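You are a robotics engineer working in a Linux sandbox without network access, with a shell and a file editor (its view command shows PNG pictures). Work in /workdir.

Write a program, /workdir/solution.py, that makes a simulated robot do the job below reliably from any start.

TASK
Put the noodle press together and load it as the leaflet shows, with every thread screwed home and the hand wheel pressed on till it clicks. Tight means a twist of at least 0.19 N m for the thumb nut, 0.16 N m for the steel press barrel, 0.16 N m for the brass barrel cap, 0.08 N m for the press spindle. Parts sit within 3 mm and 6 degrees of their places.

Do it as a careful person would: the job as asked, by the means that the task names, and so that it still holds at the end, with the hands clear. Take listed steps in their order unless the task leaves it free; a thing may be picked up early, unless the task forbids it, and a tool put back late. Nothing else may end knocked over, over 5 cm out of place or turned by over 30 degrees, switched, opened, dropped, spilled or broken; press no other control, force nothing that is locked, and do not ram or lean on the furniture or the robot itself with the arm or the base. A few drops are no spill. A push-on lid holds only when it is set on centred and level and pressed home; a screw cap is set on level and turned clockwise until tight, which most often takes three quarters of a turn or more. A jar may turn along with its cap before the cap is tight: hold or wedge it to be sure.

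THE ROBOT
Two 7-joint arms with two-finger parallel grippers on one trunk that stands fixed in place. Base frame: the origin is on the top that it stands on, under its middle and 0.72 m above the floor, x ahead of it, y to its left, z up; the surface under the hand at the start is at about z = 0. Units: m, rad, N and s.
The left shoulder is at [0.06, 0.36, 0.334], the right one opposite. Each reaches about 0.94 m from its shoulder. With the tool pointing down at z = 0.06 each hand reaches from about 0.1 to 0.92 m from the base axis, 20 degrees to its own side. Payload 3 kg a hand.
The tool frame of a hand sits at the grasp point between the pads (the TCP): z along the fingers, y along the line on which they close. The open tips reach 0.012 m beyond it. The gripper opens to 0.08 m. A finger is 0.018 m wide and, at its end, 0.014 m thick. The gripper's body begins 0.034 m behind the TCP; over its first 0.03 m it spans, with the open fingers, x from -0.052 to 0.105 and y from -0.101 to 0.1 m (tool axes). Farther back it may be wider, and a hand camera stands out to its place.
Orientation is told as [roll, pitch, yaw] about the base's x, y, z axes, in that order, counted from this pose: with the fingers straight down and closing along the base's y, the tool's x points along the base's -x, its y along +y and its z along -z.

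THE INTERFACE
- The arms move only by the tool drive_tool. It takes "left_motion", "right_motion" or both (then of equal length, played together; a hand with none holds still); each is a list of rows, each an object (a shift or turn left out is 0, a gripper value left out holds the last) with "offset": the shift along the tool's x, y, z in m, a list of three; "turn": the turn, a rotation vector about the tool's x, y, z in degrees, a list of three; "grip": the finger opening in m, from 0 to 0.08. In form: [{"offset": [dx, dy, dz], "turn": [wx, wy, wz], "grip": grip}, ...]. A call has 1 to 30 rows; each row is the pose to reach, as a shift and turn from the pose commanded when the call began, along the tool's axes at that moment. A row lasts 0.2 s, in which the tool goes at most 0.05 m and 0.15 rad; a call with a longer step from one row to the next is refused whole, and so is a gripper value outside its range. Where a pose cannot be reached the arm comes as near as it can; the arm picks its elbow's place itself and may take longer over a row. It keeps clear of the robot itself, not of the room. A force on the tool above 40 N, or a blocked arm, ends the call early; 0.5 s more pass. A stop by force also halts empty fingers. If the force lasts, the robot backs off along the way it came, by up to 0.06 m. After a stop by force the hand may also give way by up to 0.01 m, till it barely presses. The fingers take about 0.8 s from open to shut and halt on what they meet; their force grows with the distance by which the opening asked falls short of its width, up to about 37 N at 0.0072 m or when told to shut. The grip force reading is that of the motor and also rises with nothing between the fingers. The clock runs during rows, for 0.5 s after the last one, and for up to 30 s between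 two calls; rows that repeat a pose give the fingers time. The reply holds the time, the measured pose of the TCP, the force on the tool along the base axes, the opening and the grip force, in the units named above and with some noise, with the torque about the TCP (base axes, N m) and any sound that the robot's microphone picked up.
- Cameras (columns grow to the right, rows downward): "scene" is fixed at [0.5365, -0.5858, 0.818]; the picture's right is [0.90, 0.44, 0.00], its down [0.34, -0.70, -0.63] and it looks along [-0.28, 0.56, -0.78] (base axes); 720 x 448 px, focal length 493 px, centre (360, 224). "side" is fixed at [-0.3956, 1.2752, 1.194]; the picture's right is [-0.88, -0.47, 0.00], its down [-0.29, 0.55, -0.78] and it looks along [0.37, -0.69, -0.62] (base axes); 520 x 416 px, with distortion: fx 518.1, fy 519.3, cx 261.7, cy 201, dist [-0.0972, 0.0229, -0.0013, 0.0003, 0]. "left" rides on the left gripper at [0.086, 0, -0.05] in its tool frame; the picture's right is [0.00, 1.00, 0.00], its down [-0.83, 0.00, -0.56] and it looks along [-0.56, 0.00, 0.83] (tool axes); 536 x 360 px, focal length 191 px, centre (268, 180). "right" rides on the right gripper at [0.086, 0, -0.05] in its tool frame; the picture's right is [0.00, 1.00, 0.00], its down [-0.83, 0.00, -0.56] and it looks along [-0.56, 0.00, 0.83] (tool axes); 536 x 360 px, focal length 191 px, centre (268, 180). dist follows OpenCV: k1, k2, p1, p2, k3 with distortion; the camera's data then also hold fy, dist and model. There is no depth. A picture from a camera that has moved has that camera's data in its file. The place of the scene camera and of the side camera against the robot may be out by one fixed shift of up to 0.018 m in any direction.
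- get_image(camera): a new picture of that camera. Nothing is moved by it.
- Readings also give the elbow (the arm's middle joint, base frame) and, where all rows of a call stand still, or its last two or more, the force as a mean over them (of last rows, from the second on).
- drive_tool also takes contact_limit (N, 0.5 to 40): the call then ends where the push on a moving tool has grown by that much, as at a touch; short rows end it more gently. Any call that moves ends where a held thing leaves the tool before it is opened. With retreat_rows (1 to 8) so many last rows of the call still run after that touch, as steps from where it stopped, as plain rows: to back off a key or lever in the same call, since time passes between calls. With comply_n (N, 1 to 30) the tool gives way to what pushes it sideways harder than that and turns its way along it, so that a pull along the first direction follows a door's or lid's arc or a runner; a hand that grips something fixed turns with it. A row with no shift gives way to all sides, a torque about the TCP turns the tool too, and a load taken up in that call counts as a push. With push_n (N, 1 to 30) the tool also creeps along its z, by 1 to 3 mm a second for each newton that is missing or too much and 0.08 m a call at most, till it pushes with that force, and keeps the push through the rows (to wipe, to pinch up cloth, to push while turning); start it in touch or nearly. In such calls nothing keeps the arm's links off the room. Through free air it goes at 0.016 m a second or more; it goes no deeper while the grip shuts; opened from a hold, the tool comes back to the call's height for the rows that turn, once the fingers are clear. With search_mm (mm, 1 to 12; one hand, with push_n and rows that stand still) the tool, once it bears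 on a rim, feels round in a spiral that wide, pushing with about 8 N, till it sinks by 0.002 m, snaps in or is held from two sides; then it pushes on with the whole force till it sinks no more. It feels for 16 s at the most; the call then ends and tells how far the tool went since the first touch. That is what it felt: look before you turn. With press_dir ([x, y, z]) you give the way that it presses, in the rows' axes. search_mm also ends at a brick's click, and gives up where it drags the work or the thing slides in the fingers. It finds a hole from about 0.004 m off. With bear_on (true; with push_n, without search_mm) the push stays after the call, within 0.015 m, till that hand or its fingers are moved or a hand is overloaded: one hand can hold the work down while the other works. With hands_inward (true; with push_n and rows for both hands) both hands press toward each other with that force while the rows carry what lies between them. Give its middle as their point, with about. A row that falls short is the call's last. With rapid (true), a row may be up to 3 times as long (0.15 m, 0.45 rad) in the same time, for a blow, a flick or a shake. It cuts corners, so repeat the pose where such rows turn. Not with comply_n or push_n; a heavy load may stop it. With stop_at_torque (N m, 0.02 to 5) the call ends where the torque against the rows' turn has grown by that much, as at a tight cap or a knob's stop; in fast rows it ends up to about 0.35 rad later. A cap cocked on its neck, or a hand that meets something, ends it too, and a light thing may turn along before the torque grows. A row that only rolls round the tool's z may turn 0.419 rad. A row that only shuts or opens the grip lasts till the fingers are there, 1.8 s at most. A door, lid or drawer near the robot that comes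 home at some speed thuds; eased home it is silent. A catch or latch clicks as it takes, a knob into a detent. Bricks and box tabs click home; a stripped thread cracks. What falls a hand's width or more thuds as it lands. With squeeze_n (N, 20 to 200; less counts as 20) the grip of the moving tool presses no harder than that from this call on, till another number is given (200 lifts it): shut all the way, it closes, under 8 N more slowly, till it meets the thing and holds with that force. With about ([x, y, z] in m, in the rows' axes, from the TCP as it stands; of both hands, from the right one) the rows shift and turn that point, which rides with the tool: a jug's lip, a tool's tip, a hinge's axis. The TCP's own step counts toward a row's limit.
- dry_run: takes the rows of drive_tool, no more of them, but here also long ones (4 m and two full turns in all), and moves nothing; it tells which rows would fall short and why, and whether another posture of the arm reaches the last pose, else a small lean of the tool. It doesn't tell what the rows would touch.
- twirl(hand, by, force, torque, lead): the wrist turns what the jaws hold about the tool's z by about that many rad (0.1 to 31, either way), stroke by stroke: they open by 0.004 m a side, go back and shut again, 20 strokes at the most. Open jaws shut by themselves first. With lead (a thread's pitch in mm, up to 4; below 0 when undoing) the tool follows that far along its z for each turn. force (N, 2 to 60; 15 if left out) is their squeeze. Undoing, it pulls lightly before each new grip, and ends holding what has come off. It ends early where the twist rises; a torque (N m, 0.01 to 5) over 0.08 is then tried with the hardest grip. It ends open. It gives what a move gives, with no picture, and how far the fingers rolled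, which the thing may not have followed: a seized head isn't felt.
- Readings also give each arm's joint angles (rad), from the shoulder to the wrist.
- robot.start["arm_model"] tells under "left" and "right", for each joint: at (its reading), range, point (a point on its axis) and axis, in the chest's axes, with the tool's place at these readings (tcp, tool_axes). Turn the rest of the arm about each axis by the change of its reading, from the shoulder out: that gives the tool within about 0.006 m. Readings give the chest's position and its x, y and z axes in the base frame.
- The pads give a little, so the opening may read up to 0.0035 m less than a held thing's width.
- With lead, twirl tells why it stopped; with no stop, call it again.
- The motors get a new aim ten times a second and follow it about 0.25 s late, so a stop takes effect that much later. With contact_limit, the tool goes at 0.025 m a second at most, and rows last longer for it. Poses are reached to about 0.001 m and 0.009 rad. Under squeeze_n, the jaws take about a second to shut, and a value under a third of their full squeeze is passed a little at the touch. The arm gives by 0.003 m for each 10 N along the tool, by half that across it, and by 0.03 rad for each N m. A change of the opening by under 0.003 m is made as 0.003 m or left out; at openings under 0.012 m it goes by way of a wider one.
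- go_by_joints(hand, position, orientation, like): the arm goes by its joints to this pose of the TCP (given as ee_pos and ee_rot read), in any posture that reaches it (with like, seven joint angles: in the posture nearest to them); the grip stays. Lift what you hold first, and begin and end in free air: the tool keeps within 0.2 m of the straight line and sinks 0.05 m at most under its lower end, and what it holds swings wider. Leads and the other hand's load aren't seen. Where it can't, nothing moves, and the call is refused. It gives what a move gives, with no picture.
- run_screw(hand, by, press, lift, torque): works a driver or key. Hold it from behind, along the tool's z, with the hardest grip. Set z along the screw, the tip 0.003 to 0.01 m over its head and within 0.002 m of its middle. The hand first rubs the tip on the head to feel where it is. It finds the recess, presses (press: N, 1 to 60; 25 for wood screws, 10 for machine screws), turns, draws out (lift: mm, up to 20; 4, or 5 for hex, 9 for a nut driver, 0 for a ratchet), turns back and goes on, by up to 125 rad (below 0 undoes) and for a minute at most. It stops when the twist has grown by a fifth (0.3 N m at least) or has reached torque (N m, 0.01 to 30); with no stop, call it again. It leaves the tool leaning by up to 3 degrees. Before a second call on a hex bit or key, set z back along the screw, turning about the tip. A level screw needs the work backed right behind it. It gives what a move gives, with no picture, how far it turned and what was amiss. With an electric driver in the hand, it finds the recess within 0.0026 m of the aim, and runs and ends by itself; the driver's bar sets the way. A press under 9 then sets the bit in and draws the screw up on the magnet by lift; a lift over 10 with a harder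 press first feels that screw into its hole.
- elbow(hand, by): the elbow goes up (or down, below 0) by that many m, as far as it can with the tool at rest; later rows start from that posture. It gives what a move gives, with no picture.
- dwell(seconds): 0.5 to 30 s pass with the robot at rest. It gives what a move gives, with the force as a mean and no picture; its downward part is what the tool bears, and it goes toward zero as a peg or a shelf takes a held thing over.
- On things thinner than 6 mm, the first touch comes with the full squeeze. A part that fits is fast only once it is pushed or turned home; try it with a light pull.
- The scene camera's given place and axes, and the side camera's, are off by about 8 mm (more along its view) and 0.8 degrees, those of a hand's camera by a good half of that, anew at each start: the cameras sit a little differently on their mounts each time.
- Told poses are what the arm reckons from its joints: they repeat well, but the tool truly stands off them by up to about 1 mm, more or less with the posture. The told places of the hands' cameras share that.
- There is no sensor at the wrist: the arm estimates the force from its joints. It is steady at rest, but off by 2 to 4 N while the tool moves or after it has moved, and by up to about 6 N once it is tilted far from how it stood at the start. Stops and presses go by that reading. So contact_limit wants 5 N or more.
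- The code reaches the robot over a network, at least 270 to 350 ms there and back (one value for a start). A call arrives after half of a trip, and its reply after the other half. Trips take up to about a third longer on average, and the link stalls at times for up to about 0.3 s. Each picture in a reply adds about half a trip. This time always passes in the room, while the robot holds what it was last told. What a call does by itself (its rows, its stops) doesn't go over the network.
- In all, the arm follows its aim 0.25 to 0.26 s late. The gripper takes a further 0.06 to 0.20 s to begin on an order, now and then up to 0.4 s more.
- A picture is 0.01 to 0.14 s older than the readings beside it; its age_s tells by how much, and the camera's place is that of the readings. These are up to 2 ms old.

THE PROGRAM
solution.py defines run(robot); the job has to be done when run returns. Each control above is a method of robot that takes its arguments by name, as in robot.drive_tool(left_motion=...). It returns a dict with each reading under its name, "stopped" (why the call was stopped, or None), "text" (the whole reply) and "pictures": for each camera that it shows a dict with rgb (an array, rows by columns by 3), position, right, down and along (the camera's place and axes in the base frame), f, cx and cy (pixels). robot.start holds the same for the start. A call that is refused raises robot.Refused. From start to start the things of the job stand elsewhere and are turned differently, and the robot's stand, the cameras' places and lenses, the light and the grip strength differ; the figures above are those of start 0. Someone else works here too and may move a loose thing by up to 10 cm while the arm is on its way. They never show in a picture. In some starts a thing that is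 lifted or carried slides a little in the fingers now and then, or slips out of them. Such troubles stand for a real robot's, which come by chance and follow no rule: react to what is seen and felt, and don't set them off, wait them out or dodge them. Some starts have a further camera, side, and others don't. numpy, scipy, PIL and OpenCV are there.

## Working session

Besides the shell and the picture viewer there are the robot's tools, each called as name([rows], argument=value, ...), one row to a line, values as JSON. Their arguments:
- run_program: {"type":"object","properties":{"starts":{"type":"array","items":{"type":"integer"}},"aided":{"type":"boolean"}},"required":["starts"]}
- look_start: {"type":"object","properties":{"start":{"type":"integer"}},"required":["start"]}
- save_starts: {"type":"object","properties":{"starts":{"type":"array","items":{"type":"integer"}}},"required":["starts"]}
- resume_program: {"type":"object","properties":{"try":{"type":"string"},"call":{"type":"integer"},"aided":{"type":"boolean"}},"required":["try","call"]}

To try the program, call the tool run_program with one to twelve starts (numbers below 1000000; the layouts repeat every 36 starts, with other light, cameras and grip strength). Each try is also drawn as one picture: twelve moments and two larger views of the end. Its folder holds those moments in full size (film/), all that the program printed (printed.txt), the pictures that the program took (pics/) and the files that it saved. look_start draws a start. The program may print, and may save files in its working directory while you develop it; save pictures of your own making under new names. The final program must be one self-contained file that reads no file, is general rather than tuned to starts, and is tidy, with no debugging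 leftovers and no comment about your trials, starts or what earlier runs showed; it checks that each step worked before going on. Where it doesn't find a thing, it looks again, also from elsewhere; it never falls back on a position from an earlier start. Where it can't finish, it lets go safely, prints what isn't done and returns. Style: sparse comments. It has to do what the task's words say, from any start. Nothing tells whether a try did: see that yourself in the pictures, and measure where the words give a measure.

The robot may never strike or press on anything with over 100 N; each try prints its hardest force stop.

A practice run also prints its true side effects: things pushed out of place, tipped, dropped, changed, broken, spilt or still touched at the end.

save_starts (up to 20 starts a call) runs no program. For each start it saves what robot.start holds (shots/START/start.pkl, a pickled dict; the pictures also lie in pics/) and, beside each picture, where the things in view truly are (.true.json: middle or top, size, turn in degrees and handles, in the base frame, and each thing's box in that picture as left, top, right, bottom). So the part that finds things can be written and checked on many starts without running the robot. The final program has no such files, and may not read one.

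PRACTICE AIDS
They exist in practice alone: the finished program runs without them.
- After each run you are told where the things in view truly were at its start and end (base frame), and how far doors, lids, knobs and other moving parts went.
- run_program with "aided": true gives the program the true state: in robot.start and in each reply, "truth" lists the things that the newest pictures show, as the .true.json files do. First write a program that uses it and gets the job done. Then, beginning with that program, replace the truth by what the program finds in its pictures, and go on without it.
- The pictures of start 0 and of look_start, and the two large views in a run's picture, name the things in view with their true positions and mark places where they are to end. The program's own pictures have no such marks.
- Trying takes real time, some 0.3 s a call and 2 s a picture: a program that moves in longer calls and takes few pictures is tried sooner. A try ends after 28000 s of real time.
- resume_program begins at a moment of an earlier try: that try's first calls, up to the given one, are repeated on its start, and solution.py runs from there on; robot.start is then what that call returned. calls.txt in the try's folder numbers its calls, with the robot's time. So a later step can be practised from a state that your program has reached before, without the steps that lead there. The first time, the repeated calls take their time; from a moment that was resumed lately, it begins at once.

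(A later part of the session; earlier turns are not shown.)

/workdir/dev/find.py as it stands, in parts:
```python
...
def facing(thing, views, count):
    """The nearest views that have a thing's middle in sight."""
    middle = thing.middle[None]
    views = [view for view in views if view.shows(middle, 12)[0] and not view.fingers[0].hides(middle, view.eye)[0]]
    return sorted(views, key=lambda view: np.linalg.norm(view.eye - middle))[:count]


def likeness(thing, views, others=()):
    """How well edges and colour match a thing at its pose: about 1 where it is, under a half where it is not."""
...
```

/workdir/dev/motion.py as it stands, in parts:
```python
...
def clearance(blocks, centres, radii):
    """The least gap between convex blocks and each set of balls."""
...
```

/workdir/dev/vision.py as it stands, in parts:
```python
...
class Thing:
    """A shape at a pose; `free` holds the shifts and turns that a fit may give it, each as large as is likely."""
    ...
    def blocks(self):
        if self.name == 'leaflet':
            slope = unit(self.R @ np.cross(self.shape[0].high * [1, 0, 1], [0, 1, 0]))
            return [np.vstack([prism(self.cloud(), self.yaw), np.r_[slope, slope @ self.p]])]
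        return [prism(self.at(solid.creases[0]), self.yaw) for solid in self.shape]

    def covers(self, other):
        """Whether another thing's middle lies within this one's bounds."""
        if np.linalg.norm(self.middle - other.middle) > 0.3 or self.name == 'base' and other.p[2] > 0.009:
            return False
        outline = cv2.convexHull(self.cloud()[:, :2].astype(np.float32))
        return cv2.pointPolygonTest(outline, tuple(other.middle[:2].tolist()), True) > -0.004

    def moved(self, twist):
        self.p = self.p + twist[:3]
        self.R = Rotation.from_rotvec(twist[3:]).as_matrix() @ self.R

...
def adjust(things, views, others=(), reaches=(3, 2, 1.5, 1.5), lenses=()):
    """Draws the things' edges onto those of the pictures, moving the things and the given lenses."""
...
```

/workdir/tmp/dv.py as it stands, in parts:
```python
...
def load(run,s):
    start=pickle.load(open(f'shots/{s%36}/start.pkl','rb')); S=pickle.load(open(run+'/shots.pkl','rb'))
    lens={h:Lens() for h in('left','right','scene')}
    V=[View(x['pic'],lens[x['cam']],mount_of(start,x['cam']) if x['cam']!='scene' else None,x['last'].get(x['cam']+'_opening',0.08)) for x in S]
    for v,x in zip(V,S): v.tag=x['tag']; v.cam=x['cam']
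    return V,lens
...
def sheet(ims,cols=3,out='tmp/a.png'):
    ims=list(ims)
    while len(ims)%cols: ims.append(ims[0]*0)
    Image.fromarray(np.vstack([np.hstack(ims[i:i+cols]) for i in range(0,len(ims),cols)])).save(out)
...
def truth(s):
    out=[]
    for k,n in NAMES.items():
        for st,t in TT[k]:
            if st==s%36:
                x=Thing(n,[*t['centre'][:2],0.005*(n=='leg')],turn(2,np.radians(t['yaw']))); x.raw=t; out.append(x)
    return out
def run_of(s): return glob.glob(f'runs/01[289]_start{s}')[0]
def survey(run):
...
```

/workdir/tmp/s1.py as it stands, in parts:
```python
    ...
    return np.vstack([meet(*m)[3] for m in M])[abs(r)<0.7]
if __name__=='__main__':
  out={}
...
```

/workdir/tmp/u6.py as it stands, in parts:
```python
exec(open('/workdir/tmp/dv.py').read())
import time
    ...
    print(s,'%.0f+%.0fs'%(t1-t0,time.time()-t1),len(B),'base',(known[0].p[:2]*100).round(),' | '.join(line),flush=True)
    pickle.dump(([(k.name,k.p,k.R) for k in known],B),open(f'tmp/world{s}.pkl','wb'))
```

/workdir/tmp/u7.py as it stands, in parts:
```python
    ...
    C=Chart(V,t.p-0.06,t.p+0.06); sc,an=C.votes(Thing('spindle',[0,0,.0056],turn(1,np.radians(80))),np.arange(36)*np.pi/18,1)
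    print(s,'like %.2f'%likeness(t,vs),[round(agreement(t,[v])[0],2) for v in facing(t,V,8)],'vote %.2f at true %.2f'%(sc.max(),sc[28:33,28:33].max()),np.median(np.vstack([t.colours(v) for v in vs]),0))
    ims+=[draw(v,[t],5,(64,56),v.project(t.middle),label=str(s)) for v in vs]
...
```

```bash
cd /workdir && python - <<'E'
s=open('dev/vision.py').read()
a=s.index("    def covers(self"); b=s.index("    def moved(")
s=s[:a]+'''    def covers(self, other):
        return np.linalg.norm(self.middle - other.middle) < 0.3 and clearance(self.blocks(), other.middle[None], 0) < 0.002

'''+s[b:]
open('dev/vision.py','w').write(s)
E
cat > tmp/u8.py <<'E'
exec(open('/workdir/tmp/dv.py').read())
import time
for s in eval(sys.argv[1]):
    V,lens=survey(run_of(s)); K,B=pickle.load(open(f'tmp/world{s}.pkl','rb')); K=[Thing(*k) for k in K if k[0] not in('leaflet','spindle')]; T=truth(s)
    def rep():
        d=np.array([min([(k.p-x.p)[:2] for x in T if x.name==k.name],key=np.linalg.norm) for k in K if any(x.name==k.name and np.linalg.norm(x.p-k.p)<.02 for x in T)])*1000
        return 'err rms %.1f max %.1f'%(np.sqrt((d**2).sum(1).mean()),np.linalg.norm(d,axis=1).max()),d.mean(0),'like %.2f'%np.mean([likeness(k,facing(k,V,5)) for k in K])
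    a=rep(); e0=[l.error*1000 for l in lens.values()]; t0=time.time()
    adjust(K,V,(),(3,2,1.5,1.5),list(lens.values())); t1=time.time()-t0
    print(s,*a,'->',*rep(),'%.1fs'%t1,[np.round(l.error*1000-e,1).tolist() for l,e in zip(lens.values(),e0)])
E
export OMP_NUM_THREADS=1; python tmp/u8.py "[36,38,40,42,70,56]" > tmp/o1 & python tmp/u8.py "[37,39,41,43,54,55]" >tmp/o2; wait; sort tmp/o1 tmp/o2
```

```text
36 err rms 1.0 max 1.7 [ 0.14 -0.25] like 0.98 -> err rms 1.0 max 1.8 [ 0.24 -0.24] like 0.99 1.3s [[0.2, 1.4, 0.2, 2.8, 0.8, -0.2], [0.9, 0.6, -1.3, 0.6, -2.3, -0.8]]
37 err rms 1.1 max 1.9 [-0.05 -0.68] like 0.94 -> err rms 0.7 max 1.0 [ 0.27 -0.49] like 1.03 1.3s [[0.1, 1.1, -2.9, -0.4, -0.4, 0.1], [0.0, 1.1, -2.8, 0.3, -0.4, 0.5]]
38 err rms 2.1 max 3.4 [ 1.1  -0.78] like 0.79 -> err rms 1.0 max 1.3 [ 0.72 -0.65] like 1.02 1.1s [[-0.2, -0.6, 2.6, 2.3, 0.5, 0.4], [-0.0, -1.3, 4.1, 0.6, -0.3, 0.7]]
39 err rms 1.2 max 3.0 [-0.8   0.03] like 0.93 -> err rms 1.4 max 2.1 [-1.18 -0.1 ] like 0.94 1.2s [[0.4, -0.3, 2.7, 0.1, -1.5, 1.7], [0.3, 1.1, -0.1, 2.9, -0.9, -0.1]]
40 err rms 1.0 max 2.0 [0.3  0.61] like 1.05 -> err rms 0.9 max 1.7 [0.17 0.61] like 1.05 1.2s [[0.7, 0.4, -0.2, 1.3, -1.5, 1.3], [0.5, -0.3, 0.7, -0.1, -1.3, 1.8]]
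41 err rms 0.8 max 1.6 [ 0.1  -0.18] like 1.04 -> err rms 0.8 max 1.3 [-0.23 -0.39] like 1.05 1.0s [[0.0, 1.7, -1.6, 2.1, -0.4, 2.5], [0.1, -0.2, -0.7, -0.4, -0.8, 0.6]]
42 err rms 1.3 max 2.3 [ 0.25 -0.82] like 0.96 -> err rms 1.2 max 1.8 [ 0.31 -0.98] like 1.02 1.2s [[0.1, -0.3, 1.8, 1.3, 0.3, -0.4], [1.0, -1.0, 1.1, -0.1, -2.5, 0.4]]
43 err rms 1.2 max 2.0 [ 0.66 -0.49] like 1.03 -> err rms 1.2 max 2.1 [ 0.77 -0.59] like 1.04 1.2s [[-0.5, 0.5, -0.6, 0.7, 1.8, -0.2], [0.9, -0.4, 0.2, -2.0, -1.7, -1.0]]
54 err rms 1.5 max 2.0 [-1.11 -0.19] like 0.95 -> err rms 1.1 max 1.9 [-0.8  -0.21] like 1.04 1.3s [[0.2, 0.8, -1.5, -0.7, -0.2, -0.7], [-0.6, 0.7, -2.4, -0.5, 1.5, 0.6]]
55 err rms 1.2 max 2.1 [-0.74 -0.16] like 0.95 -> err rms 0.9 max 1.4 [-0.48 -0.52] like 1.06 1.2s [[0.1, 1.1, -2.9, 0.2, -0.2, -0.4], [-0.1, 1.6, -2.9, 2.0, -0.1, -1.0]]
56 err rms 1.2 max 1.6 [-0.38  0.18] like 0.97 -> err rms 1.0 max 1.4 [-0.67  0.03] like 1.00 1.2s [[0.1, -0.7, 1.9, -0.9, -0.5, -0.1], [1.1, -0.1, 1.1, 0.9, -2.4, -0.0]]
70 err rms 2.9 max 4.5 [-1.79  0.52] like 0.79 -> err rms 1.4 max 2.3 [-1.03  0.15] like 1.02 1.3s [[0.2, 1.6, -4.6, -1.7, 0.2, -1.3], [-0.1, 2.7, -4.9, 2.9, -0.2, -0.2]]
```

```bash
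cd /workdir && cat > tmp/u9.py <<'E'
exec(open('/workdir/tmp/dv.py').read())
def top(blocks,low=(-0.08,-0.95),high=(0.7,0.95),c=0.0025):
    X,Y=np.meshgrid(np.arange(high[0],low[0],-c),np.arange(high[1],low[1],-c),indexing='ij'); H=np.zeros(X.shape)
    for b in blocks:
        side=b[abs(b[:,2])<1e-6]; m=((X[...,None]*side[:,0]+Y[...,None]*side[:,1]-side[:,3])<=0.001).all(-1)
        t=b[b[:,2]>1e-6]; h=((t[:,3]-X[m][:,None]*t[:,0]-Y[m][:,None]*t[:,1])/t[:,2]).min(-1); H[m]=np.maximum(H[m],h)
    return H
if __name__=='__main__':
  ims=[]
  for s in eval(sys.argv[1]):
    K,B=pickle.load(open(f'tmp/world{s}.pkl','rb')); H=top(B); im=cv2.applyColorMap((H*2500).clip(0,255).astype(np.uint8),cv2.COLORMAP_JET)[...,::-1].copy(); im[H==0]=0
    HK=top([b for k in K for b in Thing(*k).blocks()]); im[(HK>0)&(H==0)]=120; cv2.putText(im,str(s),(3,15),0,0.5,(255,255,255)); ims.append(im)
  sheet(ims,2)
E
python tmp/u9.py "[36,37,41,42,54,56,44,67]"
```

```text
(no output)
```

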